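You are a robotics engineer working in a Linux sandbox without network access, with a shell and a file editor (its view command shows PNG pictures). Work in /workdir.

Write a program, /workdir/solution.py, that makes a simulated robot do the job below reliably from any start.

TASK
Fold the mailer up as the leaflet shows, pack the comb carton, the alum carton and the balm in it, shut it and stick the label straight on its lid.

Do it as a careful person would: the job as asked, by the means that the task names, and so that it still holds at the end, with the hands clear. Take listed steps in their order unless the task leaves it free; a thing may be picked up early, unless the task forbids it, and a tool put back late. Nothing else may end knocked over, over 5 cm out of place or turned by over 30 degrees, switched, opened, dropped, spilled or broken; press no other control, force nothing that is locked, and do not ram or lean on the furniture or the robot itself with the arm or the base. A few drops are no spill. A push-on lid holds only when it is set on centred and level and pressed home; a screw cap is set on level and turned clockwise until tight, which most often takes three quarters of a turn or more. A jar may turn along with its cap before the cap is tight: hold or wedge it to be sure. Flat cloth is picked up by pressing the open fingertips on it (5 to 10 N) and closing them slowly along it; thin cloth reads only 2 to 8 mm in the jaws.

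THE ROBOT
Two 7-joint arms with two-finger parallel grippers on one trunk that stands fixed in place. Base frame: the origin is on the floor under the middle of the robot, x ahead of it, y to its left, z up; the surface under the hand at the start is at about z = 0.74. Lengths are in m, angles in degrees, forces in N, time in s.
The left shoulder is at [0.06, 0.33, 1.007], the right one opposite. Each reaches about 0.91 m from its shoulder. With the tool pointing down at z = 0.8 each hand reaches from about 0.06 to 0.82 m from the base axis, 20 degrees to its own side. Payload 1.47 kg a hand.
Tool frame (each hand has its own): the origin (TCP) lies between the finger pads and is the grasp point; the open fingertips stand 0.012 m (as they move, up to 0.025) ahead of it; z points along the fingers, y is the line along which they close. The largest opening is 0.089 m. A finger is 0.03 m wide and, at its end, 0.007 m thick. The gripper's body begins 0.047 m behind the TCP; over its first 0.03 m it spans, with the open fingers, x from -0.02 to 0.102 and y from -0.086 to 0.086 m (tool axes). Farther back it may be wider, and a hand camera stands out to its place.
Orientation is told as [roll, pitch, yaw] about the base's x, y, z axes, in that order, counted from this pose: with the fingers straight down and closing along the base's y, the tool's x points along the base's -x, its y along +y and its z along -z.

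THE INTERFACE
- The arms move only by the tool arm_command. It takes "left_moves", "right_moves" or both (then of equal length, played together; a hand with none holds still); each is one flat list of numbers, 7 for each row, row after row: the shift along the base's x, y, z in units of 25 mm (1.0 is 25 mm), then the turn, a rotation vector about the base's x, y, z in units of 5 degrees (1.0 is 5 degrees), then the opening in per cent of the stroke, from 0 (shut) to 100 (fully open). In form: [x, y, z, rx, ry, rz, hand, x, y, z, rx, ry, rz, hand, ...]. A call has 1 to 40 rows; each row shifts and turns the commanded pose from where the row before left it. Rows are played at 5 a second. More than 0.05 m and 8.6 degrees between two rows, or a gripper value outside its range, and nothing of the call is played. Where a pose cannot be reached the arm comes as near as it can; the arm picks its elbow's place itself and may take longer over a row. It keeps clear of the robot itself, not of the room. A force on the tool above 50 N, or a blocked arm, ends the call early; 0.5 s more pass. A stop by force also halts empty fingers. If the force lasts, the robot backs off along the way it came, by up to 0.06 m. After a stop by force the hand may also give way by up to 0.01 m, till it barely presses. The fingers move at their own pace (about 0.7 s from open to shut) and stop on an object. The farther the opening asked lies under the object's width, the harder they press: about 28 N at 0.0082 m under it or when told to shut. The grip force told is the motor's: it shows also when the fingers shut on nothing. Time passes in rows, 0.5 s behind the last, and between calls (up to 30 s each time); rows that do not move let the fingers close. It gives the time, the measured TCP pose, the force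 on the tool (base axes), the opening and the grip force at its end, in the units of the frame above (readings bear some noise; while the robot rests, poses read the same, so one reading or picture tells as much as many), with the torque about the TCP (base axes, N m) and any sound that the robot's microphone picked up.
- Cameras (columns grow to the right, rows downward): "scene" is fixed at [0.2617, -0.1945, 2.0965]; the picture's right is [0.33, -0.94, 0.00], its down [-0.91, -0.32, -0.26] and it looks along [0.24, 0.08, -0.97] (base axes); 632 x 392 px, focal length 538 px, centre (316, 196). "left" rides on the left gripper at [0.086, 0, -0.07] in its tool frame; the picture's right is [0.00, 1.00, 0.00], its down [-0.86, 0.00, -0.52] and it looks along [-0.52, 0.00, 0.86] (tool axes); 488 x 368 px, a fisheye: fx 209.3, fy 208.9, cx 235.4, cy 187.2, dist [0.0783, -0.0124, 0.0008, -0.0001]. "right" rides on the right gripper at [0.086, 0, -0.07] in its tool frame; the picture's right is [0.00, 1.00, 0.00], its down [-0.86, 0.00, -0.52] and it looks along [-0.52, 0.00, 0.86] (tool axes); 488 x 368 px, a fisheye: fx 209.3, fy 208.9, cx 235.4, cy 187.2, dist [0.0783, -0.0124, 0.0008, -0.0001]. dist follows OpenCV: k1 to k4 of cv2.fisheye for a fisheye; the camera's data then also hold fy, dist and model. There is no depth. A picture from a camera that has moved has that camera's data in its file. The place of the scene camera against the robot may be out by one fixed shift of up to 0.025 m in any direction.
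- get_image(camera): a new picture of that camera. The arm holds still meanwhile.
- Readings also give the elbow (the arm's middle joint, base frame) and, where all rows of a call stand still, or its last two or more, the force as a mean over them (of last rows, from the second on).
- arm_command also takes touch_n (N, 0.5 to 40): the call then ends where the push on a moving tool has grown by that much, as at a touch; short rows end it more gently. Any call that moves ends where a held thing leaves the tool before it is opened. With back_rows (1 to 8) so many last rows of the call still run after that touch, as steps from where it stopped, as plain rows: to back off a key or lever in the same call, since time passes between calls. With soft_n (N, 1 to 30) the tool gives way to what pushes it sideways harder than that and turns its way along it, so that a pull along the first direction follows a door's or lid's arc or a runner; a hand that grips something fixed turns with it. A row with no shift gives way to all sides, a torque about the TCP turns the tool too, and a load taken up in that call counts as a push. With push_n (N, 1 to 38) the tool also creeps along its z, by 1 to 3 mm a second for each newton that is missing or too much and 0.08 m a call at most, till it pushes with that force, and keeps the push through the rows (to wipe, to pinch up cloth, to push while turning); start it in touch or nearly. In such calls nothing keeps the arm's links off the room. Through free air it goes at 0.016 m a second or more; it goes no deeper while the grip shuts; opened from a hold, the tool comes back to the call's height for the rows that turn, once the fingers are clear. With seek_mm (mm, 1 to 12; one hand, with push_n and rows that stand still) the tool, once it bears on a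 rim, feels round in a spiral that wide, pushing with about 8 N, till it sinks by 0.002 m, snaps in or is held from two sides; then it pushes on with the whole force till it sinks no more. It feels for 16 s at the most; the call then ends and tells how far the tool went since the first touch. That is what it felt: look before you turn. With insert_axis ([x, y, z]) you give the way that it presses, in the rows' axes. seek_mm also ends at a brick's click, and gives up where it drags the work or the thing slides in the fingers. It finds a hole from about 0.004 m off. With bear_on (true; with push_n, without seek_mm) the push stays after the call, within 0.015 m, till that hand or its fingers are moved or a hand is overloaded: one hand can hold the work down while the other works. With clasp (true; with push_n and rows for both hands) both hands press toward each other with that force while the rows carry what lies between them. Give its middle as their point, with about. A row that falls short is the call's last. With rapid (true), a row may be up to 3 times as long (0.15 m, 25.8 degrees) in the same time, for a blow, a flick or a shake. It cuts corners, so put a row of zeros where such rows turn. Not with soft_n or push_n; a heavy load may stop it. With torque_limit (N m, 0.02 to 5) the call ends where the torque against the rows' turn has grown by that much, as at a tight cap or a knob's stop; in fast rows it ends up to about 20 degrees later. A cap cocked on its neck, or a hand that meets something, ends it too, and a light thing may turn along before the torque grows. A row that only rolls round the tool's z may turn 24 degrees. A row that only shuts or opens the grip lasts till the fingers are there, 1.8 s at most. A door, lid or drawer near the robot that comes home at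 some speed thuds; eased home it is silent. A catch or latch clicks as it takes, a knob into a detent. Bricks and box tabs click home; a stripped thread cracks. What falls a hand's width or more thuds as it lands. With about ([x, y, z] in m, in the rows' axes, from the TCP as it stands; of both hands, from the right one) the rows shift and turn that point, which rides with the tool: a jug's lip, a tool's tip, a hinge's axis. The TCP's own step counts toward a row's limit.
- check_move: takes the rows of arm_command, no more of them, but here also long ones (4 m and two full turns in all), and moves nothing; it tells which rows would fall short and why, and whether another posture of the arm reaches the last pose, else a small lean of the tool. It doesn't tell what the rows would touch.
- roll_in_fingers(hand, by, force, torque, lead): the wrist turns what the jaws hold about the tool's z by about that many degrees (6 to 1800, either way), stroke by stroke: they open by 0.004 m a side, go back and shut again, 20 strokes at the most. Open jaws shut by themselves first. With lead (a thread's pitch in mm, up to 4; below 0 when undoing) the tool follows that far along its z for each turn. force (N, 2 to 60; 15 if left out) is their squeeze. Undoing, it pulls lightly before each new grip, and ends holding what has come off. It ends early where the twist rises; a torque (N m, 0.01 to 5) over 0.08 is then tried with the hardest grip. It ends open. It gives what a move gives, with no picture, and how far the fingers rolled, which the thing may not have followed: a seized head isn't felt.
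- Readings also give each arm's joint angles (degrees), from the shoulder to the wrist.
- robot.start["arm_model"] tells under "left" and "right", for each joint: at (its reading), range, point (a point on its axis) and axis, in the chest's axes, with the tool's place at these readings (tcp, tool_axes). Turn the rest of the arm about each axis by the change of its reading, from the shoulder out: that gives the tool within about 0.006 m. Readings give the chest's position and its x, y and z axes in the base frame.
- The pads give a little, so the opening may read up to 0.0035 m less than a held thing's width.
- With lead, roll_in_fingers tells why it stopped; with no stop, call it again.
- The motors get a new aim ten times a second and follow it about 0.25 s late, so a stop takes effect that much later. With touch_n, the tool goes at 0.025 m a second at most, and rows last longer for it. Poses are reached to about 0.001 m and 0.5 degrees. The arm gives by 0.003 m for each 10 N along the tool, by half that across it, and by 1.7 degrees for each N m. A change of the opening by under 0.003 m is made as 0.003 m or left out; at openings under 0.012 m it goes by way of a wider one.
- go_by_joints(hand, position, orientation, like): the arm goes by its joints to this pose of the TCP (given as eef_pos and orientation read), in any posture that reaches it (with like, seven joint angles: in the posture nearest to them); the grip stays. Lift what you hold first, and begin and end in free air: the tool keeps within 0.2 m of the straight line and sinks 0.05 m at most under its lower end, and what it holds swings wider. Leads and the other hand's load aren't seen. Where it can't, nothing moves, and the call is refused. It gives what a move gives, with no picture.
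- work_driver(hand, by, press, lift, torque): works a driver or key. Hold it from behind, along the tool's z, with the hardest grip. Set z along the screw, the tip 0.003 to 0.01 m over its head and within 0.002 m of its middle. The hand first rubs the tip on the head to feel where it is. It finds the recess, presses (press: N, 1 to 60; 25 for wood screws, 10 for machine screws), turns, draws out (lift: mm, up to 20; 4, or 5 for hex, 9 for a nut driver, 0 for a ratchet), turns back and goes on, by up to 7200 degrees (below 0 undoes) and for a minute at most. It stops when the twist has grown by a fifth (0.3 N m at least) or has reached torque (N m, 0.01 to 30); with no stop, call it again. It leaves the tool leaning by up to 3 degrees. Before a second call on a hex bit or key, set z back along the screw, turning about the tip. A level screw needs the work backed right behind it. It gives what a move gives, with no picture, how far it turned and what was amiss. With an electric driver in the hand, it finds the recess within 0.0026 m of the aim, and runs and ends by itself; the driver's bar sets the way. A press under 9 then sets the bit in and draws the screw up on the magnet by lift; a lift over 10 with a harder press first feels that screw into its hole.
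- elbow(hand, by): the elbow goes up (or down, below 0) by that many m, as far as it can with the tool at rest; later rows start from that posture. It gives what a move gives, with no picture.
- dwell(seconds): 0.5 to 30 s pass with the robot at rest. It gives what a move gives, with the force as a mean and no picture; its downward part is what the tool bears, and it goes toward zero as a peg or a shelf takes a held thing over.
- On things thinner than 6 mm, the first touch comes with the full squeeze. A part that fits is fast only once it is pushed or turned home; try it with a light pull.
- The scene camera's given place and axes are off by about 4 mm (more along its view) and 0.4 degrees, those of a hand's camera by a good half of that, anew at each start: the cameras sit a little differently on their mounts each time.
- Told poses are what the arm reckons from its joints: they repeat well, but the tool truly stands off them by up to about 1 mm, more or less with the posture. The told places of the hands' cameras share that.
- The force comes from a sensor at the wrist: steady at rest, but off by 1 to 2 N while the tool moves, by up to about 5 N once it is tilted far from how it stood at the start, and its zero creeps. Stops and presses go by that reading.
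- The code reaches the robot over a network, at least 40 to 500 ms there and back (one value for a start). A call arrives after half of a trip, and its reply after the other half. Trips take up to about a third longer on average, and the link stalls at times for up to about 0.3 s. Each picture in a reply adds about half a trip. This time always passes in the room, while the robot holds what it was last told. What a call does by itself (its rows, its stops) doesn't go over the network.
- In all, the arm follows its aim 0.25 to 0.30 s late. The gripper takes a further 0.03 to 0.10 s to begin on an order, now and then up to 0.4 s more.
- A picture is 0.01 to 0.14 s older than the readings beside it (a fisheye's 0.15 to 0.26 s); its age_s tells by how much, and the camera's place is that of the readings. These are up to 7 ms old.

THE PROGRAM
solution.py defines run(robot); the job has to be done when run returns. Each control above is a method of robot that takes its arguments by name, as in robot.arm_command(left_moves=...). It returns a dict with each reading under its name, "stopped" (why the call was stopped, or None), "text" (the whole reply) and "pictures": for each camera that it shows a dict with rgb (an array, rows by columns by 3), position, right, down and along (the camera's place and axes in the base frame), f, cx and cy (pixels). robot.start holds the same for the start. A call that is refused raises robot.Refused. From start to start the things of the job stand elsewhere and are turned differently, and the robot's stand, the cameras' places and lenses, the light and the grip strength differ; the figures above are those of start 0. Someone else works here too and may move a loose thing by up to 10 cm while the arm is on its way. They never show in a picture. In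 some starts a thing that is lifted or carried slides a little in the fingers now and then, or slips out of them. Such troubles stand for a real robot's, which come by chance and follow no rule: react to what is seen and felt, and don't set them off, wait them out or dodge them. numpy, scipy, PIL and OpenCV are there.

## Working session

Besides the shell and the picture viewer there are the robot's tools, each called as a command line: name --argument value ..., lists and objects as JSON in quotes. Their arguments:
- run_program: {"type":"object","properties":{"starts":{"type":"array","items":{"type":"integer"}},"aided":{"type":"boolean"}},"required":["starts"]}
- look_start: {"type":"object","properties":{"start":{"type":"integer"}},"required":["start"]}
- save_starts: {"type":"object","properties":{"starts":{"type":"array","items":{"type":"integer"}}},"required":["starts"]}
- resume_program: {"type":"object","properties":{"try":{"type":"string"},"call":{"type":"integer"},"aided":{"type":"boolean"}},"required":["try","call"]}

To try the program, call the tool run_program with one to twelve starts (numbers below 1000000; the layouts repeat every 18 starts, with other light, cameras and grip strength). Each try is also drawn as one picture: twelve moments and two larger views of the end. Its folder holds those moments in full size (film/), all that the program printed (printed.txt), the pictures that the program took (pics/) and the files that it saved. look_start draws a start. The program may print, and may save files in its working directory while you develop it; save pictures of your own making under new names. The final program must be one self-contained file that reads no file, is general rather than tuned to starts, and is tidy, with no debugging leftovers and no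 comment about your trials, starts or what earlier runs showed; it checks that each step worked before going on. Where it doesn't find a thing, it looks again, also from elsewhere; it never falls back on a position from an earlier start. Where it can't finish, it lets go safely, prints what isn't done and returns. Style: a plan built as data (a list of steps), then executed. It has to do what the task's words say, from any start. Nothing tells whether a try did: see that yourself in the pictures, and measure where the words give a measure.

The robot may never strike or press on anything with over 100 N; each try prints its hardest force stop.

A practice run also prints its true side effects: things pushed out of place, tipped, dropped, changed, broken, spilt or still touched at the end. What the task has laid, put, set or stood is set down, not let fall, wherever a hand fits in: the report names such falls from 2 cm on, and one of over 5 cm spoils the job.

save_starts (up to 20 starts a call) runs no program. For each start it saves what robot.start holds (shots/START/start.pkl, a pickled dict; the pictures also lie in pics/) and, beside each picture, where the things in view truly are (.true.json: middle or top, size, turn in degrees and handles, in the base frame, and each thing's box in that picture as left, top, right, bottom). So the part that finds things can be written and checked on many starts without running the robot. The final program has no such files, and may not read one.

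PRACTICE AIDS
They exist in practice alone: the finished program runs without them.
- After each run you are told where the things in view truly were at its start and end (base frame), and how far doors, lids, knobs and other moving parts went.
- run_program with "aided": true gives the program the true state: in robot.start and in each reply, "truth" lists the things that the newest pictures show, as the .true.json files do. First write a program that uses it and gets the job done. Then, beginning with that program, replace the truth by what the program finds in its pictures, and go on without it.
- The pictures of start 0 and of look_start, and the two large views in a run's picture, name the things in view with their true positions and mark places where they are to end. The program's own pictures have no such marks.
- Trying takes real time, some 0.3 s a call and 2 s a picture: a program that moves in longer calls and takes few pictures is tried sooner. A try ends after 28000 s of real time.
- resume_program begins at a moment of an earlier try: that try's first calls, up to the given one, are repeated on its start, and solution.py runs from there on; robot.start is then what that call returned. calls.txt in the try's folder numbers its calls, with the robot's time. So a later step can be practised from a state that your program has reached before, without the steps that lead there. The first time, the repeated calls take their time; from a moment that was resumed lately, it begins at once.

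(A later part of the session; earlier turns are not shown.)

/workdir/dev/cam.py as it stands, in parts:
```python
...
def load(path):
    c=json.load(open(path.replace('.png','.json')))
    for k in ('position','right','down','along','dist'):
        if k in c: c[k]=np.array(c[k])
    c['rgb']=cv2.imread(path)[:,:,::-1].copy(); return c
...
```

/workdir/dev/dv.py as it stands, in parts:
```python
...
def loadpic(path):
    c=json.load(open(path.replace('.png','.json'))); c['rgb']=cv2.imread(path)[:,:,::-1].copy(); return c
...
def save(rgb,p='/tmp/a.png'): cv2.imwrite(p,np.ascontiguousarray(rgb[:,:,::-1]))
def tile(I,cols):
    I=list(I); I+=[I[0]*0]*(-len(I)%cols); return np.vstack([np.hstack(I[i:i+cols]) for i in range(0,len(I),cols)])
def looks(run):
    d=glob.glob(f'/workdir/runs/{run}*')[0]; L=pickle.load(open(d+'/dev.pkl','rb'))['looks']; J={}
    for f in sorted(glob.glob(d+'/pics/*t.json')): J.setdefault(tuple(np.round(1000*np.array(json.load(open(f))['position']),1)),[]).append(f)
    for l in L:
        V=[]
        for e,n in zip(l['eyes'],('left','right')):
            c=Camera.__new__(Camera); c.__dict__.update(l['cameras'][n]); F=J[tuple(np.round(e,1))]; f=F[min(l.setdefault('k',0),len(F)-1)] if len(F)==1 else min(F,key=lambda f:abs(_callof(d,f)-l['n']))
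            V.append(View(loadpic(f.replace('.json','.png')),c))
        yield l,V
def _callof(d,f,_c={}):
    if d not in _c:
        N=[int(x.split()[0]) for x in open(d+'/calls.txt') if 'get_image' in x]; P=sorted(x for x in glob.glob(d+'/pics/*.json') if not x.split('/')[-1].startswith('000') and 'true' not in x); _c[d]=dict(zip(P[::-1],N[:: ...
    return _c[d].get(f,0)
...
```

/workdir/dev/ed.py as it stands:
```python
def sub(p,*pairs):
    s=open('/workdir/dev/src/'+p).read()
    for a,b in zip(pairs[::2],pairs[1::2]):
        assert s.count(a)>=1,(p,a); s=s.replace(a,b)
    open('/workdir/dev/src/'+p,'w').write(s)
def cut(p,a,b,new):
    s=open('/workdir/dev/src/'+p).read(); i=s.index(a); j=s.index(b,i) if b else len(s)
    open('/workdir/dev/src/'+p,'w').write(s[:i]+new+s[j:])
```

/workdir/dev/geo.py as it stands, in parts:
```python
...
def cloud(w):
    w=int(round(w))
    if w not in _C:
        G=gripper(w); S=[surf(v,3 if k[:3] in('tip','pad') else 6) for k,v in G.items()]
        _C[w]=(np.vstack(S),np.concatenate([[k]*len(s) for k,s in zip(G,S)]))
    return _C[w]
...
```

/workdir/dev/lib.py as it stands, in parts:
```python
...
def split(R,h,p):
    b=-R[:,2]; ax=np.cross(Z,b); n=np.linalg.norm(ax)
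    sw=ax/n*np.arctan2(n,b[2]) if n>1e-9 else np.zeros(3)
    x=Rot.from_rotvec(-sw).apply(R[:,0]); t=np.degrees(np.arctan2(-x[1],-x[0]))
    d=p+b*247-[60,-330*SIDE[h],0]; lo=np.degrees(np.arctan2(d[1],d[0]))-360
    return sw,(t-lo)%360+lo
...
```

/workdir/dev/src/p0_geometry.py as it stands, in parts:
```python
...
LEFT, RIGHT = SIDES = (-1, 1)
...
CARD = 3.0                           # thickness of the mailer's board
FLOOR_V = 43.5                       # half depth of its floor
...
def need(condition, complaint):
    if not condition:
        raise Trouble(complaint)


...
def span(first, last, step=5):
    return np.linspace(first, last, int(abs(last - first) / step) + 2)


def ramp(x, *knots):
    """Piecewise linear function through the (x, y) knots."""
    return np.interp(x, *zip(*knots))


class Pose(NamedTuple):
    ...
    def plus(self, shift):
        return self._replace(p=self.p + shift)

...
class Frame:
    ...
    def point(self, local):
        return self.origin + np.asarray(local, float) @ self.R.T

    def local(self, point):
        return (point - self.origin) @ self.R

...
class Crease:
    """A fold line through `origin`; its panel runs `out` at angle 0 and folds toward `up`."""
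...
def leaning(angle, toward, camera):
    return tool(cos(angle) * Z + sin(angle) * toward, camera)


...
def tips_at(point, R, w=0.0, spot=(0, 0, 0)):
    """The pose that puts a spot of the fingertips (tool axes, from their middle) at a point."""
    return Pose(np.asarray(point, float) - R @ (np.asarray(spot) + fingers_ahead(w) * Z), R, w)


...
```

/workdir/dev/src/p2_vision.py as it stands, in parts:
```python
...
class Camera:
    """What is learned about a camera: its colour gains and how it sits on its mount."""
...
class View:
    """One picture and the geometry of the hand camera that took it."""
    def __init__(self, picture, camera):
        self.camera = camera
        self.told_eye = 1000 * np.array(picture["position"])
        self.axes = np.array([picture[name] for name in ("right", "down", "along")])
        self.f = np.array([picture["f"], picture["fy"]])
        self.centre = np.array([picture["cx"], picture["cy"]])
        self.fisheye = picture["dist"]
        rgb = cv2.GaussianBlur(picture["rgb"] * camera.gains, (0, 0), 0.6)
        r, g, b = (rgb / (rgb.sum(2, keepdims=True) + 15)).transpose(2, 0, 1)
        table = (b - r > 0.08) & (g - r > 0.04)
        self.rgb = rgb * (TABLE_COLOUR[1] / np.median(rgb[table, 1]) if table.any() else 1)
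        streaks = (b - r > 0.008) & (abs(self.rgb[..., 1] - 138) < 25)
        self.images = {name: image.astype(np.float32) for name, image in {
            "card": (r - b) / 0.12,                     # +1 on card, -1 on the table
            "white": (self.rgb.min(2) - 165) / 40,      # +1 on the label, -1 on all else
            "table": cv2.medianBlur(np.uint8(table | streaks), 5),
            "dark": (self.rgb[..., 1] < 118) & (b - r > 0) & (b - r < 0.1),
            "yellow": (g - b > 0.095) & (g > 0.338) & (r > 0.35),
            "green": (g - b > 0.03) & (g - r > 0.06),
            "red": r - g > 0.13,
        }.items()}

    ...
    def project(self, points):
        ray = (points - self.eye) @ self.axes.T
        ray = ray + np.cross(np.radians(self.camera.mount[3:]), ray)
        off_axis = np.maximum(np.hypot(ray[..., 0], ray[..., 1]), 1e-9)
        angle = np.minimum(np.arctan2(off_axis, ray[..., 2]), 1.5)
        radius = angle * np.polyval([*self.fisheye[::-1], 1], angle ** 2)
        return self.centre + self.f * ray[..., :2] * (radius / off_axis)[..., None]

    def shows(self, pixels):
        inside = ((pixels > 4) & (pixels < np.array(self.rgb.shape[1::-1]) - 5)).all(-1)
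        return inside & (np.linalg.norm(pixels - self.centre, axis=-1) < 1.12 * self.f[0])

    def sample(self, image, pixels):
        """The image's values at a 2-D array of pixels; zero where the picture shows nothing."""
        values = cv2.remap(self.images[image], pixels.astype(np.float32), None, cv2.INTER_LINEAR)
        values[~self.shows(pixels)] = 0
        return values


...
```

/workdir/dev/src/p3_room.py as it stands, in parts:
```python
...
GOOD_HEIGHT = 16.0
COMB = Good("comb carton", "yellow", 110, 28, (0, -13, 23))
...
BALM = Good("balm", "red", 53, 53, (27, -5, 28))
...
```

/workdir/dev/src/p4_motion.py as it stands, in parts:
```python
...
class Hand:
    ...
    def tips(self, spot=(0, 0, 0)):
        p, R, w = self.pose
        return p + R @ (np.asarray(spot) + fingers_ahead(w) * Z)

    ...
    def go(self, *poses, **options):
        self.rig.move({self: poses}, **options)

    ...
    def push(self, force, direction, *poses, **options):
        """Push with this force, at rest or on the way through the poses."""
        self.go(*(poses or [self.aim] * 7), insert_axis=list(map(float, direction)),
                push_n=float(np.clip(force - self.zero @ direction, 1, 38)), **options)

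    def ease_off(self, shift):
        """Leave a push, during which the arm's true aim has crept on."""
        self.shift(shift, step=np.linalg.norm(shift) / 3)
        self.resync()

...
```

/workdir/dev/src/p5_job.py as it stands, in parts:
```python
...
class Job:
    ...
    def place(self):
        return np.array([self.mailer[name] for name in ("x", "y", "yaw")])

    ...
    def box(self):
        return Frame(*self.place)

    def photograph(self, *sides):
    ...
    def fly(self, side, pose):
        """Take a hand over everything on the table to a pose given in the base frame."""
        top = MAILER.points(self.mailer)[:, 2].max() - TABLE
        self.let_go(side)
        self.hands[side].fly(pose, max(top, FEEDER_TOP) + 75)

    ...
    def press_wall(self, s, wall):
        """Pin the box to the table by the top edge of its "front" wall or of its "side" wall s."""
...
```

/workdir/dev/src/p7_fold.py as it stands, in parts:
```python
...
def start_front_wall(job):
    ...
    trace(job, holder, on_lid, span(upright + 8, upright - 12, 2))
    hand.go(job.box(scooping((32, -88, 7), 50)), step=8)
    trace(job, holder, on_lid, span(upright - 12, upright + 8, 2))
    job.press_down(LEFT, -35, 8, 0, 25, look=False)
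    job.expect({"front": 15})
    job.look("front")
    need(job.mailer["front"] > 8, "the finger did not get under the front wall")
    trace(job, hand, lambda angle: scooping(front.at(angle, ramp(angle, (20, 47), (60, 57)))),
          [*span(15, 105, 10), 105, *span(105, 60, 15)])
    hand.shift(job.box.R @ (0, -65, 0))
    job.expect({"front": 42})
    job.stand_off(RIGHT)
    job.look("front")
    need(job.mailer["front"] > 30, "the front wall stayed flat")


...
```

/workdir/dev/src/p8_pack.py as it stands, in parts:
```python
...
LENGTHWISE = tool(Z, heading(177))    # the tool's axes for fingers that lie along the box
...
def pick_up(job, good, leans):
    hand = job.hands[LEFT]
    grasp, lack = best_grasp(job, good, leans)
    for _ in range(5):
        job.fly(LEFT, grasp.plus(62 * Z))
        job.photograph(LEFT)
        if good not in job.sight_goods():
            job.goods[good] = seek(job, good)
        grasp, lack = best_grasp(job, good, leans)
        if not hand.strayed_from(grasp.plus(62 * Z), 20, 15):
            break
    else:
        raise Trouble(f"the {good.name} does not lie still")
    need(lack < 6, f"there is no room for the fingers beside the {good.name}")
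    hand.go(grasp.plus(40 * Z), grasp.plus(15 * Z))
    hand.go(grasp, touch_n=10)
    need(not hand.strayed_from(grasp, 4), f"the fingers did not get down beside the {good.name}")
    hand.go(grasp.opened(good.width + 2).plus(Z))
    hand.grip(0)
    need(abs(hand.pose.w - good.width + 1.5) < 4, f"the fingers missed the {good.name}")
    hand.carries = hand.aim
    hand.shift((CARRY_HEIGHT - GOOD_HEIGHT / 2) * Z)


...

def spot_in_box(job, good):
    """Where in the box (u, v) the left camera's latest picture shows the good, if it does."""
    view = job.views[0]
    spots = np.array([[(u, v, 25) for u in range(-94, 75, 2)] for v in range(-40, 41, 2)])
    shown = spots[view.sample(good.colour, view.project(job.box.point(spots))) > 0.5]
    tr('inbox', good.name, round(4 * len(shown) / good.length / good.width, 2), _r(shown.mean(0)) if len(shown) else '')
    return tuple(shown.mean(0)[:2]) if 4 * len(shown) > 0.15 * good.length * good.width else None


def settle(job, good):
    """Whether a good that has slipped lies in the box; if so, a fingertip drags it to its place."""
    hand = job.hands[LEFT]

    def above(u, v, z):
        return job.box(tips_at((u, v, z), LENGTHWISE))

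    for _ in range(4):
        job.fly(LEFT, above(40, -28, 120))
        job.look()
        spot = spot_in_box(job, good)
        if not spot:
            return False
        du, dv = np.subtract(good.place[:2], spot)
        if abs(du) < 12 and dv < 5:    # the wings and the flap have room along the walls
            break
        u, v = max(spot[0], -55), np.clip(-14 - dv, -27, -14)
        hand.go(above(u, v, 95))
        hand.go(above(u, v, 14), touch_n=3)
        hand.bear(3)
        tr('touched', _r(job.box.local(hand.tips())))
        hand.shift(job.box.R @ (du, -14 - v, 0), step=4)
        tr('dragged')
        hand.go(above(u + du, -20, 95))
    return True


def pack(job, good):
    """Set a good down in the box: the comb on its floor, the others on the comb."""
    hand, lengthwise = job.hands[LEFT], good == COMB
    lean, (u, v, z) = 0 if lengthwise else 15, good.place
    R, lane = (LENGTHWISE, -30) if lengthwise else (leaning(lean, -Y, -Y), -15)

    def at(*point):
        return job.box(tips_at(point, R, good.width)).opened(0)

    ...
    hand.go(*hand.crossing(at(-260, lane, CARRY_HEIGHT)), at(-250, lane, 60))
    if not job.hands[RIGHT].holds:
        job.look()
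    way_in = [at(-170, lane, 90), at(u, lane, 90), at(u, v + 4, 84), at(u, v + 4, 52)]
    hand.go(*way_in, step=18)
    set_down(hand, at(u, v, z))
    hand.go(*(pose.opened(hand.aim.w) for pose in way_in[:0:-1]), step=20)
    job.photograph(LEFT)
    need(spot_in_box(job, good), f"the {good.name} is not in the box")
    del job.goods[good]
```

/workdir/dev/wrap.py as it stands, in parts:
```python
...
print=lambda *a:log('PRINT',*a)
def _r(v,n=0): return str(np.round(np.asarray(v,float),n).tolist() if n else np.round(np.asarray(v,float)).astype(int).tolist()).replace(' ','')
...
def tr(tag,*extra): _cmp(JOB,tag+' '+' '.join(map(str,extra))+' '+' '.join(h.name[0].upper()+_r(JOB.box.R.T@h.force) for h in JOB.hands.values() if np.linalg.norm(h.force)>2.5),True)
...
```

```bash
cd /workdir/dev; for d in /workdir/runs/070*; do echo "# $(basename $d) $(grep variant $d/log.txt)"; grep "PRINT\|FAILED\|END\|Error\|INJECT\|GOODS\|inbox\|touched\| tilted\| gap" $d/log.txt | sed 's/PRINT Trying to //; s/ *\[[0-9]*,[-0-9]*,[-0-9]*\] err \[[^]]*\].*//; s/ carton//' | grep -v "injected\|not quite" | awk '/GOODS/{o=""; for(i=2;i<=NF;i++) if($i !~ /\[-[0-9][0-9][0-9],.*,8\]/ || $i ~ /\[-1[0-9][0-9],/) o=o" "$i; print "  G"o; next}{print}' | cut -c1-130; done | sed -n '/070_start58/,$p' | sed -n '15,230p'
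```

```text
INJECT drop -85
  G dropped comb[-12,-7,11]y179t180 alum[-31,-9,26]y87t180
  661 inbox balm 0.5 [7,-23,25]
  669 touched [7,-26,21]
  677 inbox balm 0.62 [12,-21,25]
pack the balm: the fingers found nothing to press on.
  703 inbox balm 0.51 [-3,-20,25]
  706 touched [-3,-26,35]
  714 inbox balm 0.55 [0,-19,25]
  719 touched [0,-28,35] L[-1,-2,4]
  727 inbox balm 0.51 [3,-23,25]
  731 touched [4,-27,16] L[-1,1,2]
  739 inbox balm 0.45 [5,-22,25]
pack the balm: the fingers found nothing to press on.
  765 inbox balm 0.5 [-7,-21,25]
  768 touched [-5,-27,25]
  776 inbox balm 0.61 [-2,-21,25]
  779 touched [-2,-27,26]
  787 inbox balm 0.55 [-11,-18,25]
  790 touched [-11,-27,26]
  798 inbox balm 0.62 [-5,-21,25]
  803 touched [-4,-27,26]
  G settled True comb[-9,18,11]y-177t180 alum[-24,-10,21]y93t159
  928 gap 9.3 L[-1,-1,14] R[3,-2,10]
  961 gap 9.3 L[-1,-3,16] R[1,-3,11]
  994 gap 9.3 L[-1,-2,16] R[1,-1,10]
  1029 gap 9.2 L[-1,-1,15] R[2,0,10]
  1062 gap 9.3 L[-2,-2,16] R[2,-2,11]
FAILED 21 shut the lid
# 070_start59 variant 5 (0, 0, -130, -78, -20)
  441 tilted -0.2
roll and lock the left side: the side wall did not roll together.
  481 tilted 0.4
  527 tilted -0.1 L[0,0,3]
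INJECT drop -130
  G dropped comb[-143,-30,8]y177t0
  618 inbox comb 0.0 [-94,-40,25]
  G settled False comb[-143,-30,8]y177t0
  G slid
  G set comb[1,-13,11]y177t0
  681 inbox comb 0.36 [-6,-9,25] R[1,1,13]
INJECT drop -78
  G dropped comb[0,-14,11]y178t0 alum[-115,-14,8]y83t180
  723 inbox alum 0.0
  G settled False comb[0,-14,11]y178t0 alum[-115,-14,8]y83t180
  G slid comb[1,-14,11]y177t0 alum[-189,-13,8]y82t180
  G set comb[1,-14,11]y177t0 alum[-27,1,26]y-90t180
  774 inbox alum 0.87 [-29,17,25]
INJECT drop -20
  G dropped comb[0,-13,11]y177t0 alum[-28,2,26]y-90t180 balm[-26,-15,42]y82t0
  806 inbox balm 1.83 [-13,-11,25]
  810 touched [-13,-18,49]
  818 inbox balm 1.5 [9,-9,25]
  822 touched [11,-19,49]
  830 inbox balm 1.27 [13,-7,25]
  832 touched [14,-15,47]
  840 inbox balm 1.4 [14,-8,25]
  844 touched [14,-17,47]
  G settled True comb[-1,-13,11]y177t0 alum[-30,1,26]y-91t180 balm[12,-15,34]y73t19
  973 gap -2.1 L[-1,-1,15] R[3,-3,10]
END 985 t 1467 max err [4.8,12.4,1.1]
# 070_start60 variant 6 (0, 44, -35, None, -58)
  367 tilted 0.1
INJECT tilt 44
  412 tilted 6.8 L[-4,-1,0] R[3,0,2]
roll and lock the right side: the finger met the edge of the side.
  443 tilted 1.2 L[-1,-1,3]
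INJECT drop -35
  G dropped comb[-42,-19,47]y9t44
  531 inbox comb 1.05 [-49,-20,25]
  537 touched [-47,-21,74]
  545 inbox comb 1.04 [-48,-21,25]
  548 touched [-48,-21,76] L[1,1,3]
  556 inbox comb 1.05 [-48,-21,25]
  561 touched [-48,-21,76] L[0,0,2]
  569 inbox comb 1.06 [-48,-20,25]
  575 touched [-47,-22,75]
  G settled True comb[-42,-19,46]y8t42
  G set comb[-28,-18,42]y4t36 alum[22,7,21]y119t46
  602 inbox alum 0.36 [-20,6,25]
INJECT drop -58
  G dropped comb[-33,-22,43]y1t38 alum[33,8,11]y147t0 balm[2,-16,36]y-117t37
  636 inbox balm 1.32 [5,-13,25]
  639 touched [6,-22,54] L[1,1,2]
  647 inbox balm 1.41 [3,-10,25]
  652 touched [3,-19,54]
  660 inbox balm 1.3 [8,-13,25]
  663 touched [8,-22,52] L[2,1,2]
  671 inbox balm 1.28 [3,-12,25]
  681 touched [5,-21,47]
  G settled True comb[-34,-22,43]y0t38 alum[40,12,11]y152t0 balm[39,-15,25]y-114t14
  810 gap 19.8 L[1,4,10] R[5,-7,19]
shut the lid: the mailer does not look as expected.
shut the lid: the mailer does not look as expected.
shut the lid: the mailer does not look as expected.
shut the lid: the mailer does not look as expected.
shut the lid: the mailer does not look as expected.
FAILED 21 shut the lid
# 070_start61 variant 7 (41, 0, None, -52, -78)
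INJECT tilt 41
  401 tilted -0.1
roll and lock the left side: the side wall did not roll together.
  442 tilted -0.2
  487 tilted -1.1 L[1,0,4]
  G set comb[-1,-14,11]y178t0
  564 inbox comb 0.75 [-4,-12,25] R[1,1,14]
INJECT drop -52
  G dropped comb[-1,-13,11]y177t0 alum[-52,-11,36]y-90t90
  601 inbox alum 0.46 [-52,0,25]
  603 touched [-51,-14,55]
  611 inbox alum 1.09 [-23,-10,25]
  614 touched [-22,-21,34]
  622 inbox alum 1.08 [-23,-10,25]
  626 touched [-24,-21,34] L[0,0,3]
  634 inbox alum 1.1 [-24,-10,25]
  637 touched [-24,-21,34]
  G settled True comb[-1,-12,11]y177t0 alum[-26,-10,26]y-90t180
INJECT drop -78
  G dropped comb[-1,-12,11]y177t0 alum[-26,-10,26]y-90t180
  671 inbox balm 0.28 [0,-31,25]
  675 touched [2,-27,34] L[-1,-1,2]
  683 inbox balm 0.27 [-5,-29,25]
  687 touched [-5,-27,34]
  695 inbox balm 0.27 [-10,-30,25]
  698 touched [-10,-27,34] L[0,0,2]
  706 inbox balm 0.3 [-11,-30,25]
  709 touched [-10,-27,34]
  G settled True comb[0,-11,11]y177t0 alum[-16,-6,26]y-90t180
  837 gap -1.5 L[-1,-1,15] R[2,-3,10]
END 849 t 1178 max err [9.3,19.0,1.4]
# 070_start62 variant 8 (29, 47, 10, -15, None)
start the front wall's crease: stopped in row 12 (left hand): the force on the tool passed its limit at 50 N (the readings are fro
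INJECT tilt 29
roll and lock the left side: the load slipped from the fingers.
  445 tilted -0.2
INJECT tilt 47
  490 tilted 9.6 L[-5,0,1] R[4,1,2]
roll and lock the right side: the finger met the edge of the side.
  520 tilted -1.2 L[1,1,3]
INJECT drop 10
  G dropped comb[6,-10,11]y-1t180
  610 inbox comb 0.96 [4,-11,25]
  G settled True comb[7,-10,11]y-1t180
INJECT drop -15
  G dropped comb[7,-9,11]y-1t180 alum[-27,-10,26]y-90t0
  642 inbox alum 1.0 [-28,-10,25]
  645 touched [-26,-21,34] L[0,0,3]
  653 inbox alum 1.0 [-28,-10,25]
  656 touched [-27,-21,34] L[-1,0,3]
  664 inbox alum 1.0 [-27,-9,25]
  667 touched [-28,-20,34]
  675 inbox alum 1.0 [-27,-9,25]
  678 touched [-28,-20,34] L[0,0,2]
  G settled True comb[7,-8,11]y-1t180 alum[-27,-9,26]y-90t0
  G set comb[7,-8,11]y-1t180 alum[-27,-9,26]y-90t0
  G set comb[7,-8,11]y-1t180 alum[-27,-9,26]y-90t0 balm[29,-6,26]y134t0
  732 inbox balm 0.82 [11,10,25]
  858 gap -2.3 L[-3,-2,10] R[2,-1,15]
END 870 t 1569 max err [3.8,8.5,1.1]
# 070_start64 variant 10 (0, -1, -90, -100, -95)
  361 tilted 0.5
INJECT tilt -1
  440 tilted 0.2
INJECT drop -90
  G dropped comb[-107,-30,50]y174t54
  G set
  536 inbox comb 0.0
  G settled False
  G slid
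  G set comb[1,-14,11]y178t0
  604 inbox comb 0.58 [-1,-12,25] R[0,-1,17]
INJECT drop -100
  G dropped comb[1,-15,11]y179t0 alum[-104,-16,8]y92t0
  641 inbox alum 0.0
  G settled False comb[1,-15,11]y179t0 alum[-104,-16,8]y92t0
  G slid comb[1,-14,11]y179t0 alum[-177,-15,8]y92t0
  G set comb[1,-14,11]y179t0 alum[-25,-4,26]y-90t0
  692 inbox alum 0.69 [-26,16,25]
INJECT drop -95
  G dropped comb[0,-14,11]y178t0 alum[-25,-4,26]y-91t0 balm[-127,-11,8]y15t0
  724 inbox balm 0.24 [3,-27,25]
  727 touched [3,-27,34]
  735 inbox balm 0.2 [10,-27,25]
  740 touched [12,-28,23]
  748 inbox balm 0.21 [13,-26,25]
  752 touched [13,-27,19]
  760 inbox balm 0.2 [10,-29,25]
  767 touched [11,-27,22]
  G settled True comb[0,-14,11]y178t0 alum[-24,-4,26]y-90t0 balm[-140,-21,8]y17t0
  894 gap -2.2 L[-1,-1,16] R[1,-3,9]
END 906 t 1264 max err [5.5,12.0,2.0]
# 070_start65 variant 11 (0, 0, -60, -72, 10)
  388 tilted -0.7
  436 tilted -1.9 L[2,0,4]
INJECT drop -60
  G dropped comb[-79,-28,76]y-2t5
  525 inbox comb 0.82 [-54,-25,25]
  529 touched [-53,-26,83]
  537 inbox comb 0.58 [-67,-25,25]
  542 touched [-55,-25,74]
  550 inbox comb 0.79 [-46,-26,25]
  555 touched [-46,-26,74]
  563 inbox comb 0.78 [-45,-26,25]
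  567 touched [-45,-27,74]
  G settled True comb[-34,-27,43]y0t38
INJECT drop -72
  G dropped comb[-18,-25,11]y-1t0 alum[-114,-12,8]y92t180
  604 inbox alum 0.0
  G settled False comb[-18,-25,11]y-1t0 alum[-114,-12,8]y92t180
  G slid comb[-18,-25,11]y0t0 alum[-188,-14,8]y92t180
  G set comb[-18,-25,11]y0t0 alum[-27,2,21]y90t158
  661 inbox alum 0.51 [-28,9,25]
INJECT drop 10
  G dropped comb[-18,-25,11]y0t0 alum[-27,5,21]y90t160 balm[17,9,19]y-161t21
  693 inbox balm 0.82 [16,7,25]
  G settled True comb[-18,-25,11]y0t0 alum[-27,5,21]y90t160 balm[17,9,19]y-161t21
```

```bash
cd /workdir/dev; cat > s/t.py <<'E'
import dv
from dv import *
dv.tr=lambda *a:0; dv._r=lambda v:0
I=[]
for run,n,g in (('070_start58',661,BALM),('070_start61',671,BALM),('070_start64',724,BALM),('070_start54',549,COMB),('070_start60',531,COMB),('070_start57',774,BALM),('070_start55',628,COMB),('070_start54',682,BALM)):
    d=glob.glob(f'/workdir/runs/{run}*')[0]; L=pickle.load(open(d+'/dev.pkl','rb')); st=L['states'][15][1]
    f=[p for p in sorted(glob.glob(d+'/pics/*left.json'),key=lambda p:int(p.split('/')[-1].split('_')[0])) if 0<dv._callof(d,p)<=n][-1]
    c=Camera.__new__(Camera); c.__dict__.update(st['cameras']['left']); v=View(loadpic(f.replace('.json','.png')),c)
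    im=v.rgb.clip(0,255).astype(np.uint8)[110:350,130:350]; m=v.images[g.colour][110:350,130:350]>.5; o=im.copy(); o[m]=(255,0,255)
    I.append(cv2.resize(np.hstack([im,o]),None,fx=1.1,fy=1.1))
save(tile(I,3))
E
./py s/t.py; grep "PRINT\|FAILED\|END\|Error\|INJECT\|GOODS\|inbox\|touched\| tilted\| gap" /workdir/runs/070_start67/log.txt | sed 's/PRINT Trying to //; s/ *\[[0-9]*,[-0-9]*,[-0-9]*\] err \[[^]]*\].*//; s/ carton//' | grep -v "injected\|not quite" | cut -c1-130 | head -40; grep -B3 -A4 "NEED" /workdir/runs/070_start62/log.txt | head -12 | cut -c1-200;  grep -B6 -A4 "NEED.*roll tog" /workdir/runs/070_start59/log.txt | head -14 | cut -c1-200
```

```text
  405 tilted -0.5
  452 tilted -0.5 L[0,0,4]
pack the comb: the fingers did not get down beside the comb carton.
INJECT drop -10
  GOODS dropped comb[-26,-29,75]y-3t1 alum[-329,40,8]y-157t0 balm[-318,-49,8]y-76t0
  581 inbox comb 1.59 [-19,-25,25]
  584 touched [-17,-26,83] L[0,0,3]
  592 inbox comb 0.32 [-28,-20,25]
  595 touched [-27,-21,31]
  603 inbox comb 0.35 [-23,-20,25]
  606 touched [-24,-21,30]
  614 inbox comb 0.35 [-26,-20,25]
  617 touched [-27,-21,30]
  GOODS settled True comb[-15,-20,17]y-4t90 alum[-397,21,8]y-157t0
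INJECT drop -66
  GOODS dropped comb[-15,-20,17]y-4t90 alum[-79,-12,76]y-90t5 balm[-387,-68,8]y-76t0
  658 inbox alum 0.83 [-80,-1,25]
  661 touched [-55,-13,84]
  669 inbox alum 0.82 [-80,-2,25]
  674 touched [-55,-14,83] L[1,1,3]
  682 inbox alum 0.0
  GOODS settled False comb[-15,-21,17]y-3t90 alum[-153,-14,8]y-89t180 balm[-386,-68,8]y-76t0
  GOODS slid comb[-14,-22,17]y-6t90 alum[-226,-12,8]y-90t180 balm[-460,-62,8]y-77t0
pack the alum: the load slipped from the fingers.
  734 inbox alum 0.0 [6,-36,25]
  GOODS settled False comb[-14,-22,17]y-6t90 alum[-259,-10,8]y-103t180 balm[-460,-62,8]y-77t0
  GOODS set comb[-15,-23,17]y-6t90 alum[-27,9,26]y84t147 balm[-461,-63,8]y-77t0
  758 inbox alum 0.62 [-30,11,25]
INJECT drop -64
  GOODS dropped comb[-14,-23,17]y-6t90 alum[-25,10,25]y84t148 balm[-51,-8,53]y-88t139
  790 inbox balm 0.55 [10,-17,25]
  793 touched [11,-26,31]
  801 inbox balm 0.49 [-3,-14,25]
  807 touched [-3,-23,36] L[2,-1,2]
  815 inbox balm 0.4 [3,-14,25]
  821 touched [3,-24,34] L[1,-1,2]
  829 inbox balm 0.45 [-3,-18,25]
  837 touched [-3,-27,30] L[-1,-1,3]
  GOODS settled True comb[-12,-31,17]y-3t90 alum[-17,9,25]y106t154 balm[-52,14,26]y-65t135
  965 gap 22.4 L[-1,1,14] R[-2,0,11]
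  197 <4 bring_to @149 [441,15,-90] err [1.0,-1.5,0.3]
  224 look 98/4 [446,17,-89] err [1.0,1.4,0.0] fw=17/18
   stop 225 stopped in row 12 (left hand): the force on the tool passed its limit at 50 N (the reading
  NEED 225 stopped in row 12 (left hand): the force on the tool passed its limit at 50 N (the readings are from after the stop); the commanded pose is now the measured one < _go:2045 go:743 move:675 p
     l [456,43,771] [0,-12,-89] F [1,1,2] w 0.0 q [31,20,3,130,20,24,106]
     r [406,-15,826] [-31,0,91] F [-1,-1,0] w 25.6 q [77,7,-32,141,-63,20,-168]
     ['stops so far: 1, the hardest at 50 N']
PRINT Trying to start the front wall's crease: stopped in row 12 (left hand): the force on the tool passed its limit at 50 N (the readings are from after the stop); the commanded pose is now the measu
--
  408 <11 fold_front_ear @378 [411,61,-89] err [1.3,0.4,-0.2]
INJECT tilt 29
   stop 415 stopped in row 3 (right hand): the held thing left the tool; the commanded pose is now the
  441 tilted -0.2  [497,100,-90] err [4.8,12.4,0.2] fw=69/89 tilt21
  442 raised  R[1,0,3] [497,100,-90] err [-0.2,4.4,0.2] fw=89/89
  443 rolled 140 R[0,0,3] [497,100,-90] err [-0.2,3.4,0.2]
  444 rolled 185 R[0,0,3] [497,100,-90] err [-0.2,4.4,0.2]
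  448 pinched 3.1 L[4,0,-4] R[-3,0,4] [497,100,-90] err [0.8,0.4,0.2] bw=59/59 lfe=90/82 tilt2
  448 pushed  L[4,0,-4] R[-3,0,4] [497,100,-90] err [0.8,0.4,0.2] tilt2
  NEED 449 the side wall did not roll together < run:2016 carry_out:1893 roll_side:1406 seat_tab:1391
     l [473,180,855] [0,12,-180] F [0,0,0] w 29.9 q [22,-2,-1,143,-8,28,28]
     r [452,47,792] [0,-15,90] F [0,-1,2] w 2.7 q [38,24,4,121,22,27,112]
     []
PRINT Trying to roll and lock the left side: the side wall did not roll together.
```

View /tmp/a.png

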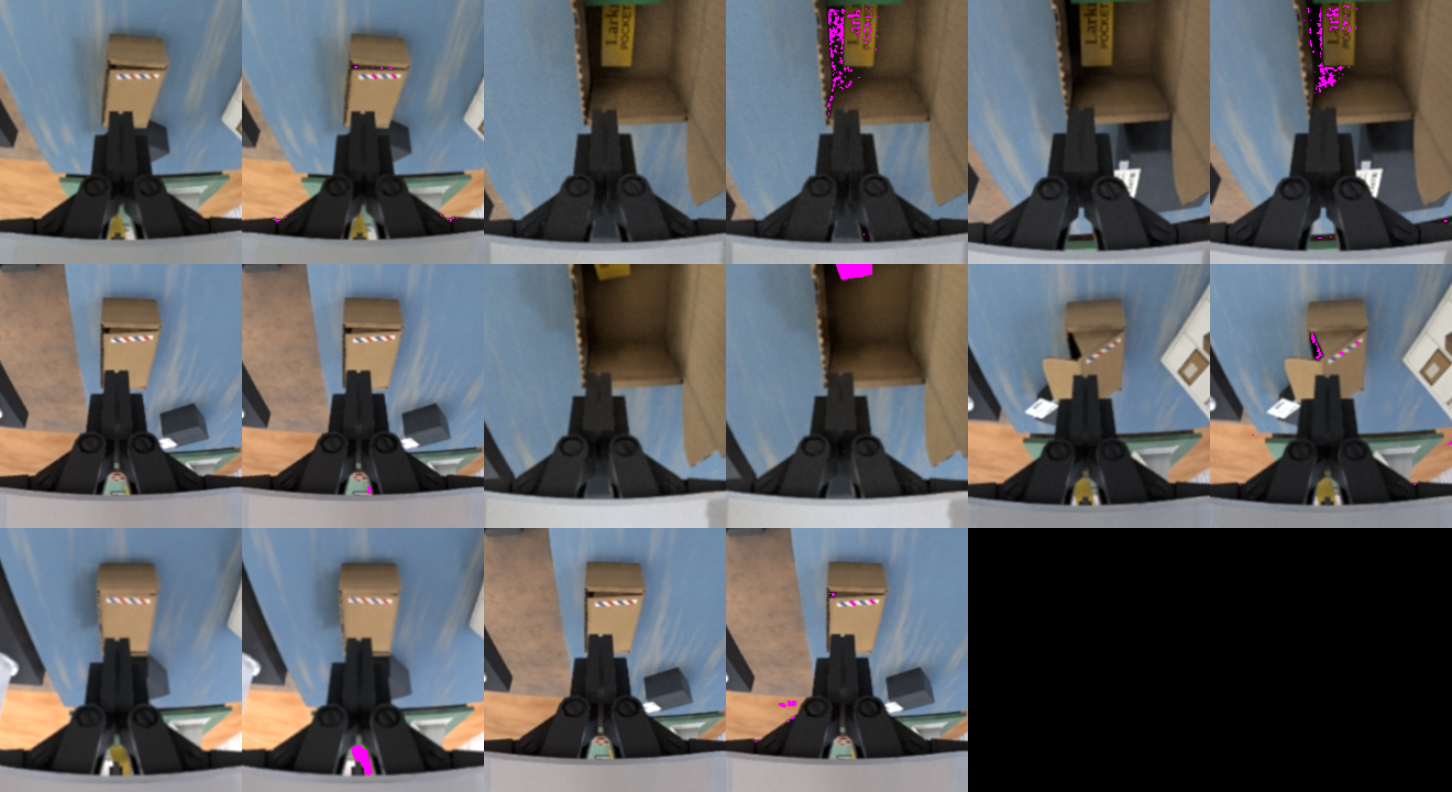

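```bash
cd /workdir/dev; sed -i "s/and 'true' not in x); _c\[d\]/and 'true' not in x); P.sort(key=lambda p:int(p.split('\/')[-1].split('_')[0])); _c[d]/; s/if not x.split('\/')\[-1\].startswith('000')/if not x.split('\/')[-1].startswith('000_')/" dv.py; cat > s/t.py <<'E'
import dv
from dv import *
dv.tr=lambda *a:0; dv._r=lambda v:0
I=[]
for run,n,g in (('070_start58',661,BALM),('070_start61',671,BALM),('070_start64',724,BALM),('070_start54',549,COMB),('070_start60',531,COMB),('070_start57',774,BALM),('070_start55',628,COMB),('070_start54',682,BALM),('070_start67',790,BALM)):
    d=glob.glob(f'/workdir/runs/{run}*')[0]; L=pickle.load(open(d+'/dev.pkl','rb')); st=L['states'][15][1]
    f=[p for p in sorted(glob.glob(d+'/pics/*left.json'),key=lambda p:int(p.split('/')[-1].split('_')[0])) if 0<dv._callof(d,p)<=n][-1]
    c=Camera.__new__(Camera); c.__dict__.update(st['cameras']['left']); v=View(loadpic(f.replace('.json','.png')),c)
    im=v.rgb.clip(0,255).astype(np.uint8)[10:230,140:340]; m=v.images[g.colour][10:230,140:340]>.5; o=im.copy(); o[m]=(255,0,255)
    I.append(cv2.resize(np.hstack([im,o]),None,fx=1.1,fy=1.1))
    if g==BALM: p=im[m].astype(float); print(run,len(p),'R',np.percentile(p[:,0],[5,25,50,75,95]),'r-g',np.percentile((p[:,0]-p[:,1])/(p.sum(1)+15),[5,25,50,75,95]).round(2),'g-b',np.percentile((p[:,1]-p[:,2])/(p.sum(1)+15),[5,50,95]).round(2))
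save(tile(I,3))
E
./py s/t.py; for s in 58 62; do grep -B2 -A3 "NEED.*limit" /workdir/runs/068_start$s/log.txt | cut -c1-170; done; grep -l "limit at" /workdir/runs/06[5-9]*/log.txt /workdir/runs/07*/log.txt | while read f; do echo $f $(grep "PRINT.*limit at" $f | cut -c16-90); done
```

```text
070_start58 1776 R [ 6. 14. 20. 27. 45.] r-g [0.13 0.14 0.15 0.17 0.21] g-b [0.07 0.15 0.26]
070_start61 1007 R [ 8.  15.  19.  26.  77.7] r-g [0.13 0.14 0.15 0.17 0.21] g-b [0.05 0.15 0.33]
070_start64 822 R [ 6.  11.  15.5 25.  63. ] r-g [0.13 0.14 0.15 0.17 0.19] g-b [0.05 0.12 0.31]
070_start57 1345 R [  7.  15.  40.  89. 127.] r-g [0.13 0.15 0.18 0.28 0.37] g-b [0.02 0.08 0.25]
070_start54 2981 R [ 17.  60. 106. 124. 145.] r-g [0.14 0.18 0.29 0.4  0.46] g-b [0.04 0.06 0.2 ]
070_start67 1843 R [  7.  15.  25.  60. 134.] r-g [0.13 0.15 0.17 0.23 0.32] g-b [0.01 0.11 0.19]
/workdir/runs/069_start55/log.txt
/workdir/runs/069_start59/log.txt pack the alum carton: stopped in row 3 (right hand): the force on the tool
/workdir/runs/070_start57/log.txt shut the lid: stopped in row 3 (right hand): the force on the tool passed
/workdir/runs/070_start62/log.txt start the front wall's crease: stopped in row 12 (left hand): the force ongrep: /workdir/runs/068_start58/log.txt: No such file or directory
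grep: /workdir/runs/068_start62/log.txt: No such file or directory
```

View /tmp/a.png

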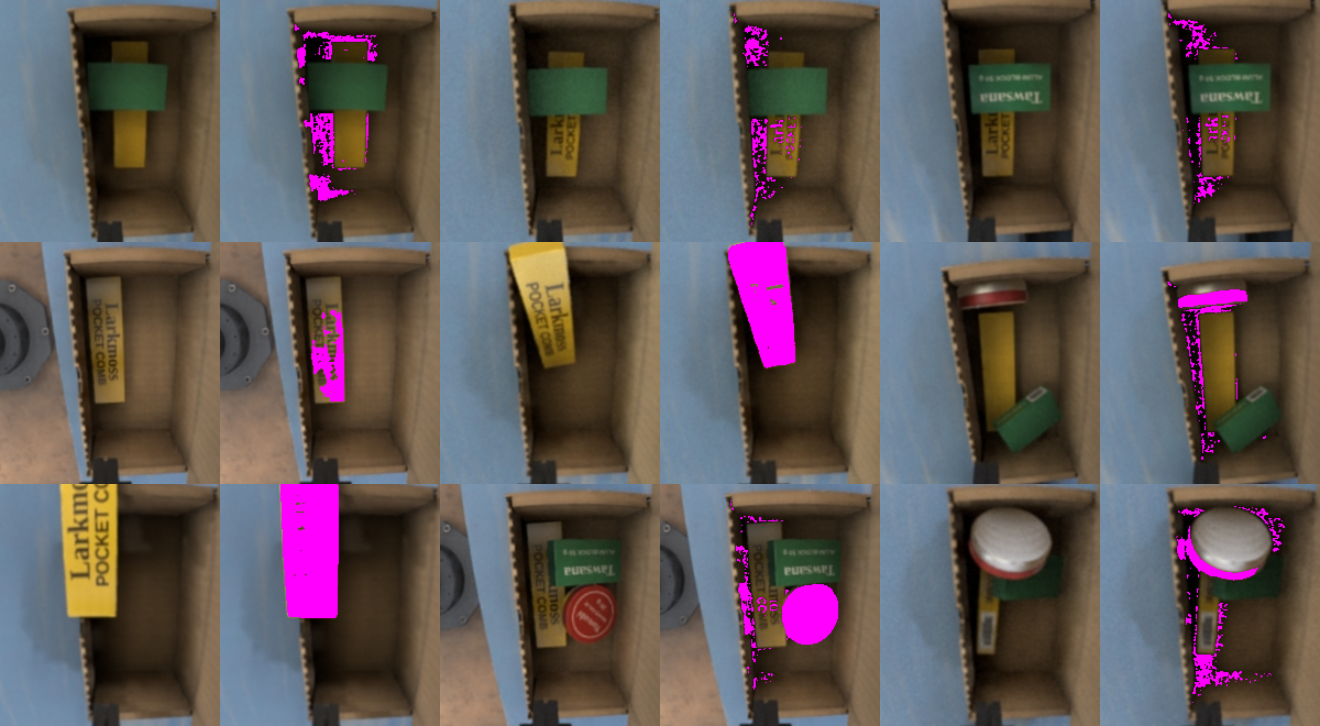

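```bash
cd /workdir/dev; cat /workdir/runs/068_start58/printed.txt /workdir/runs/068_start62/printed.txt | cut -c1-170; sed -n '224,228p' /workdir/runs/070_start62/calls.txt | cut -c1-250; grep -A8 "NEED 225" /workdir/runs/070_start62/log.txt | tail -4 | cut -c1-200; grep -n "def cloud" -A22 geo.py; cat > s/t.py <<'E'
import dv,geo
from dv import *
from scipy.spatial import cKDTree
front=Crease((32,-FLOOR_V,CARD/2),-Y)
def scooping(spot,w=26): return tips_at(spot,leaning(ramp(spot[2],(30,45),(55,32)),-Y,X),w,(0,w/2,0))
L=tips_at((-35,8,CARD),leaning(12,-X,-X),0,(15,0,0)); CL=geo.cloud(0)[0]@L.R.T+L.p; T=cKDTree(CL)
for a in (60,75,85,90,96,100,105):
    P=scooping(front.at(a,ramp(a,(20,47),(60,57)))); C=geo.cloud(26)[0]@P.R.T+P.p; d,i=T.query(C); k=d.argmin()
    W=np.array([front.at(a,r,-1.5)+(u-32,0,0) for r in range(5,67,2) for u in range(-80,81,2)]); d2,i2=T.query(W)
    print(a,'hands',d.min().round(1),C[k].round(),'wall-holder',d2.min().round(1),W[d2.argmin()].round())
E
./py s/t.py
```

```text
Trying to start the front wall's crease: stopped in row 12 (left hand): the force on the tool passed its limit at 50 N (the readings are from after the stop); the command
Trying to turn the left back ear in: the ear sprang back.
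The mailer is folded, packed, shut and labelled.
Trying to pack the balm: stopped in row 1 (left hand): the force on the tool passed its limit at 50 N (the readings are from after the stop); the commanded pose is now th
The mailer is folded, packed, shut and labelled.
224 393.0 s get_image
225 397.9 s arm_command
226 399.3 s arm_command
227 400.5 s arm_command
228 401.7 s arm_command
  238 <5 start_front_wall @197 [464,19,-80] err [0.6,0.1,0.3]
  243 look 266/2 [464,19,-80] err [0.7,-0.1,0.3] fw=41/41
  255 look 105/0 [465,19,-79] err [1.7,-0.4,0.5]
  263 look 196/0 [468,20,-78] err [0.5,-0.5,-0.4] fw=72/72
36:def cloud(w):
37-    w=int(round(w))
38-    if w not in _C:
39-        G=gripper(w); S=[surf(v,3 if k[:3] in('tip','pad') else 6) for k,v in G.items()]
40-        _C[w]=(np.vstack(S),np.concatenate([[k]*len(s) for k,s in zip(G,S)]))
41-    return _C[w]
42-def mir(p): return [(-u,v) for u,v in p]
43-EAR=[(80,47),(116,47),(118.5,50),(118.5,92),(95,107),(80,107)]
44-WING=[(72.2,112),(90,115),(103,122),(116,133),(128,148),(128,167),(72.2,187)]
45-PANELS={'floor':(None,None,None,[(-83.2,-43.5),(83.2,-43.5),(83.2,43.5),(-83.2,43.5)]),
46- 'fw':('floor',(0,-43.5),(-1,0),[(-80,-43.5),(80,-43.5),(80,-110),(-80,-110)]),
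47- 'bw':('floor',(0,43.5),(1,0),[(-80,43.5),(80,43.5),(80,108.6),(-80,108.6)]),
48- 'l':('bw',(0,108.6),(1,0),[(-73,108.6),(73,108.6),(73,193),(-73,193)]),
49- 'tf':('l',(0,192.1),(1,0),[(-68,192.1),(68,192.1),(68,236),(62,248),(50,253),(-50,253),(-62,248),(-68,236)])}
50-for s,n in ((1,'r'),(-1,'l')):
51-    f=lambda p,t=1:[(s*u,t*v) for u,v in p]
52-    PANELS[n+'fe']=('fw',(s*80,0),(0,-s),f(EAR,-1)); PANELS[n+'be']=('bw',(s*80,0),(0,-s),f(EAR))
53-    PANELS[n+'lw']=('l',(s*72.2,0),(0,-s),f(WING))
54-    PANELS[n+'ow']=('floor',(s*83.2,0),(0,-s),f([(83.2,-45),(148.2,-45),(148.2,45),(83.2,45)]))
55-    PANELS[n+'wt']=(n+'ow',(s*148.2,0),(0,-s),f([(148.2,-41.5),(155.2,-41.5),(155.2,41.5),(148.2,41.5)]))
56-    PANELS[n+'iw']=(n+'wt',(s*155.2,0),(0,-s),f([(155.2,-41.5),(218.5,-38.3),(218.5,38.3),(155.2,41.5)]))
57-def frames(A):
58-    F={}
60 hands 31.9 [ 17. -47.  81.] wall-holder 29.7 [-44. -69.  48.]
75 hands 28.6 [ 20. -30. 153.] wall-holder 14.7 [-44. -57.  59.]
85 hands 20.8 [ 20. -21. 155.] wall-holder 4.1 [-40. -47.  64.]
90 hands 17.3 [ 20. -16. 155.] wall-holder 1.4 [-40. -42.  64.]
96 hands 14.4 [ 20. -10. 155.] wall-holder 0.7 [-44. -36.  62.]
100 hands 12.7 [ 20. -12. 141.] wall-holder 0.6 [-44. -31.  61.]
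105 hands 10.0 [ 11. -14. 152.] wall-holder 0.4 [-44. -26.  60.]
```

```bash
cd /workdir/dev; cat > s/e.py <<'E'
from ed import *
sub('p2_vision.py','"red": r - g > 0.13,','"red": (r - g > 0.13) & (g - b < 0.1) & (self.rgb[..., 0] > 45),')
sub('p7_fold.py','[*span(15, 105, 10), 105, *span(105, 60, 15)]','[*span(15, 95, 10), 95, *span(95, 60, 15)]')
cut('p8_pack.py','def spot_in_box','def pack(','''def spot_in_box(job, good):
    """Where in the box (u, v) a new picture from the left hand shows the good, if it does."""
    view, top = job.photograph(LEFT)[0], CARD + GOOD_HEIGHT * (1 if good == COMB else 2)
    spots = np.array([[(u, v, top) for u in range(-80, 75, 2)] for v in range(-40, 41, 2)])
    shown = spots[view.sample(good.colour, view.project(job.box.point(spots))) > 0.5]
    tr('inbox', good.name, round(4 * len(shown) / good.length / good.width, 2), _r(shown.mean(0)) if len(shown) else '')
    return tuple(shown.mean(0)[:2]) if 4 * len(shown) > 0.12 * good.length * good.width else None


def settle(job, good):
    """Whether a good that has slipped lies in the box; if so, a fingertip drags it to its place."""
    hand, last_u = job.hands[LEFT], 8    # farther right, the hands would meet

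    def above(u, v, z):
        return job.box(tips_at((u, v, z), LENGTHWISE))

    job.press_wall(RIGHT, "side")
    job.fly(LEFT, above(last_u, -28, 120))
    for _ in range(5):
        spot = spot_in_box(job, good)
        if not spot:
            return False
        du, dv = np.subtract(good.place[:2], spot)
        if abs(du) < (3 if good == COMB else 8) and dv < 6:    # the wings and the flap have room
            break
        u, v = max(-55, min(spot[0], last_u, last_u - du)), np.clip(-14 - dv, -27, -14)
        end = min(u + du, last_u)
        hand.go(above(u, v, 95))
        hand.go(above(u, v, 14), touch_n=3)
        tr('touched', _r(job.box.local(hand.tips())))
        hand.push(4, -Z, *[hand.aim] * 3, hand.aim.plus(job.box.R @ (end - u, -14 - v, 0)), step=3)
        tr('dragged', _r(job.box.local(hand.tips())))
        hand.ease_off(15 * Z)
        hand.go(above(end, -20, 100), above(last_u, -28, 120))
    return True


''')
sub('p8_pack.py','''    job.photograph(LEFT)
    need(spot_in_box''','''    need(spot_in_box''')
E
PYTHONPATH=. python s/e.py; cat > s/t.py <<'E'
import dv
from dv import *
dv.tr=lambda *a:0; dv._r=lambda v:0
# red mask on every hand picture: area kept by the stricter rule, in large old blobs
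out=[]
for d in sorted(glob.glob('/workdir/runs/070*')+glob.glob('/workdir/runs/069*')):
    L=pickle.load(open(d+'/dev.pkl','rb'))['states']; st=L[1][1]; R=[]
    P=sorted([p for p in glob.glob(d+'/pics/*left.json') if 'true' not in p],key=lambda p:int(p.split('/')[-1].split('_')[0]))
    for f in P[1:7]:
        c=Camera.__new__(Camera); c.__dict__.update(st['cameras']['left']); v=View(loadpic(f.replace('.json','.png')),c)
        b=st['goods']['balm']['origin']; sp=b+np.array([[(x,y,16) for x in range(-24,25,2)] for y in range(-24,25,2)]); m=np.hypot(*(sp-b)[...,:2].T)<24
        px=v.project(sp)
        if v.shows(px).all():
            r,g,_=(v.rgb/(v.rgb.sum(2,keepdims=True)+15)).transpose(2,0,1); v.images['o']=np.float32(r-g>.13)
            R.append((round((v.sample('o',px)>.5)[m].mean(),2),round((v.sample('red',px)>.5)[m].mean(),2)))
    print(d[-11:],*[f'{a}>{b}' for a,b in R])
E
./py s/t.py
```

```text
069_start54 0.97>0.97
069_start55 1.0>1.0 0.97>0.97 1.0>1.0 1.0>1.0
069_start56 0.99>0.99 1.0>1.0 0.97>0.97 1.0>1.0 1.0>1.0 0.97>0.97
069_start57 0.89>0.89 0.91>0.91 0.99>0.99 0.99>0.99 0.95>0.95
069_start58 1.0>1.0 0.9>0.9 1.0>1.0 0.96>0.96 0.9>0.9
069_start59 0.99>0.99 0.99>0.99 1.0>1.0 0.98>0.98 1.0>1.0 0.59>0.58
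069_start60 1.0>1.0 0.37>0.37 1.0>1.0
069_start61 0.97>0.97 0.78>0.78 0.97>0.97 0.88>0.88 0.86>0.86
069_start62 1.0>1.0 0.72>0.7 0.99>0.99 0.98>0.98
069_start64 1.0>1.0 0.9>0.9
069_start65 0.98>0.98 0.57>0.57 0.95>0.95 1.0>1.0
069_start67 1.0>1.0 0.0>0.0 0.99>0.99 0.0>0.0
070_start54 0.97>0.97
070_start55 1.0>1.0 0.94>0.94 1.0>1.0 1.0>1.0
070_start56 0.98>0.98 1.0>1.0 0.97>0.97 1.0>1.0 1.0>1.0 0.95>0.95
070_start57 0.89>0.89 0.97>0.97 1.0>1.0 1.0>1.0 0.95>0.95
070_start58 1.0>1.0 0.91>0.91 1.0>1.0 0.95>0.95 0.9>0.9
070_start59 1.0>1.0 1.0>1.0 1.0>1.0 0.99>0.99 1.0>1.0 0.63>0.63
070_start60 1.0>1.0 0.34>0.34 1.0>1.0
070_start61 0.95>0.95 0.77>0.77 0.94>0.94 0.87>0.87 0.86>0.86
070_start62 1.0>1.0 0.78>0.76 1.0>1.0
070_start64 1.0>1.0 0.88>0.88
070_start65 0.97>0.97 0.59>0.59 0.94>0.94 1.0>1.0
070_start67 1.0>1.0 0.0>0.0 1.0>1.0 0.0>0.0
```

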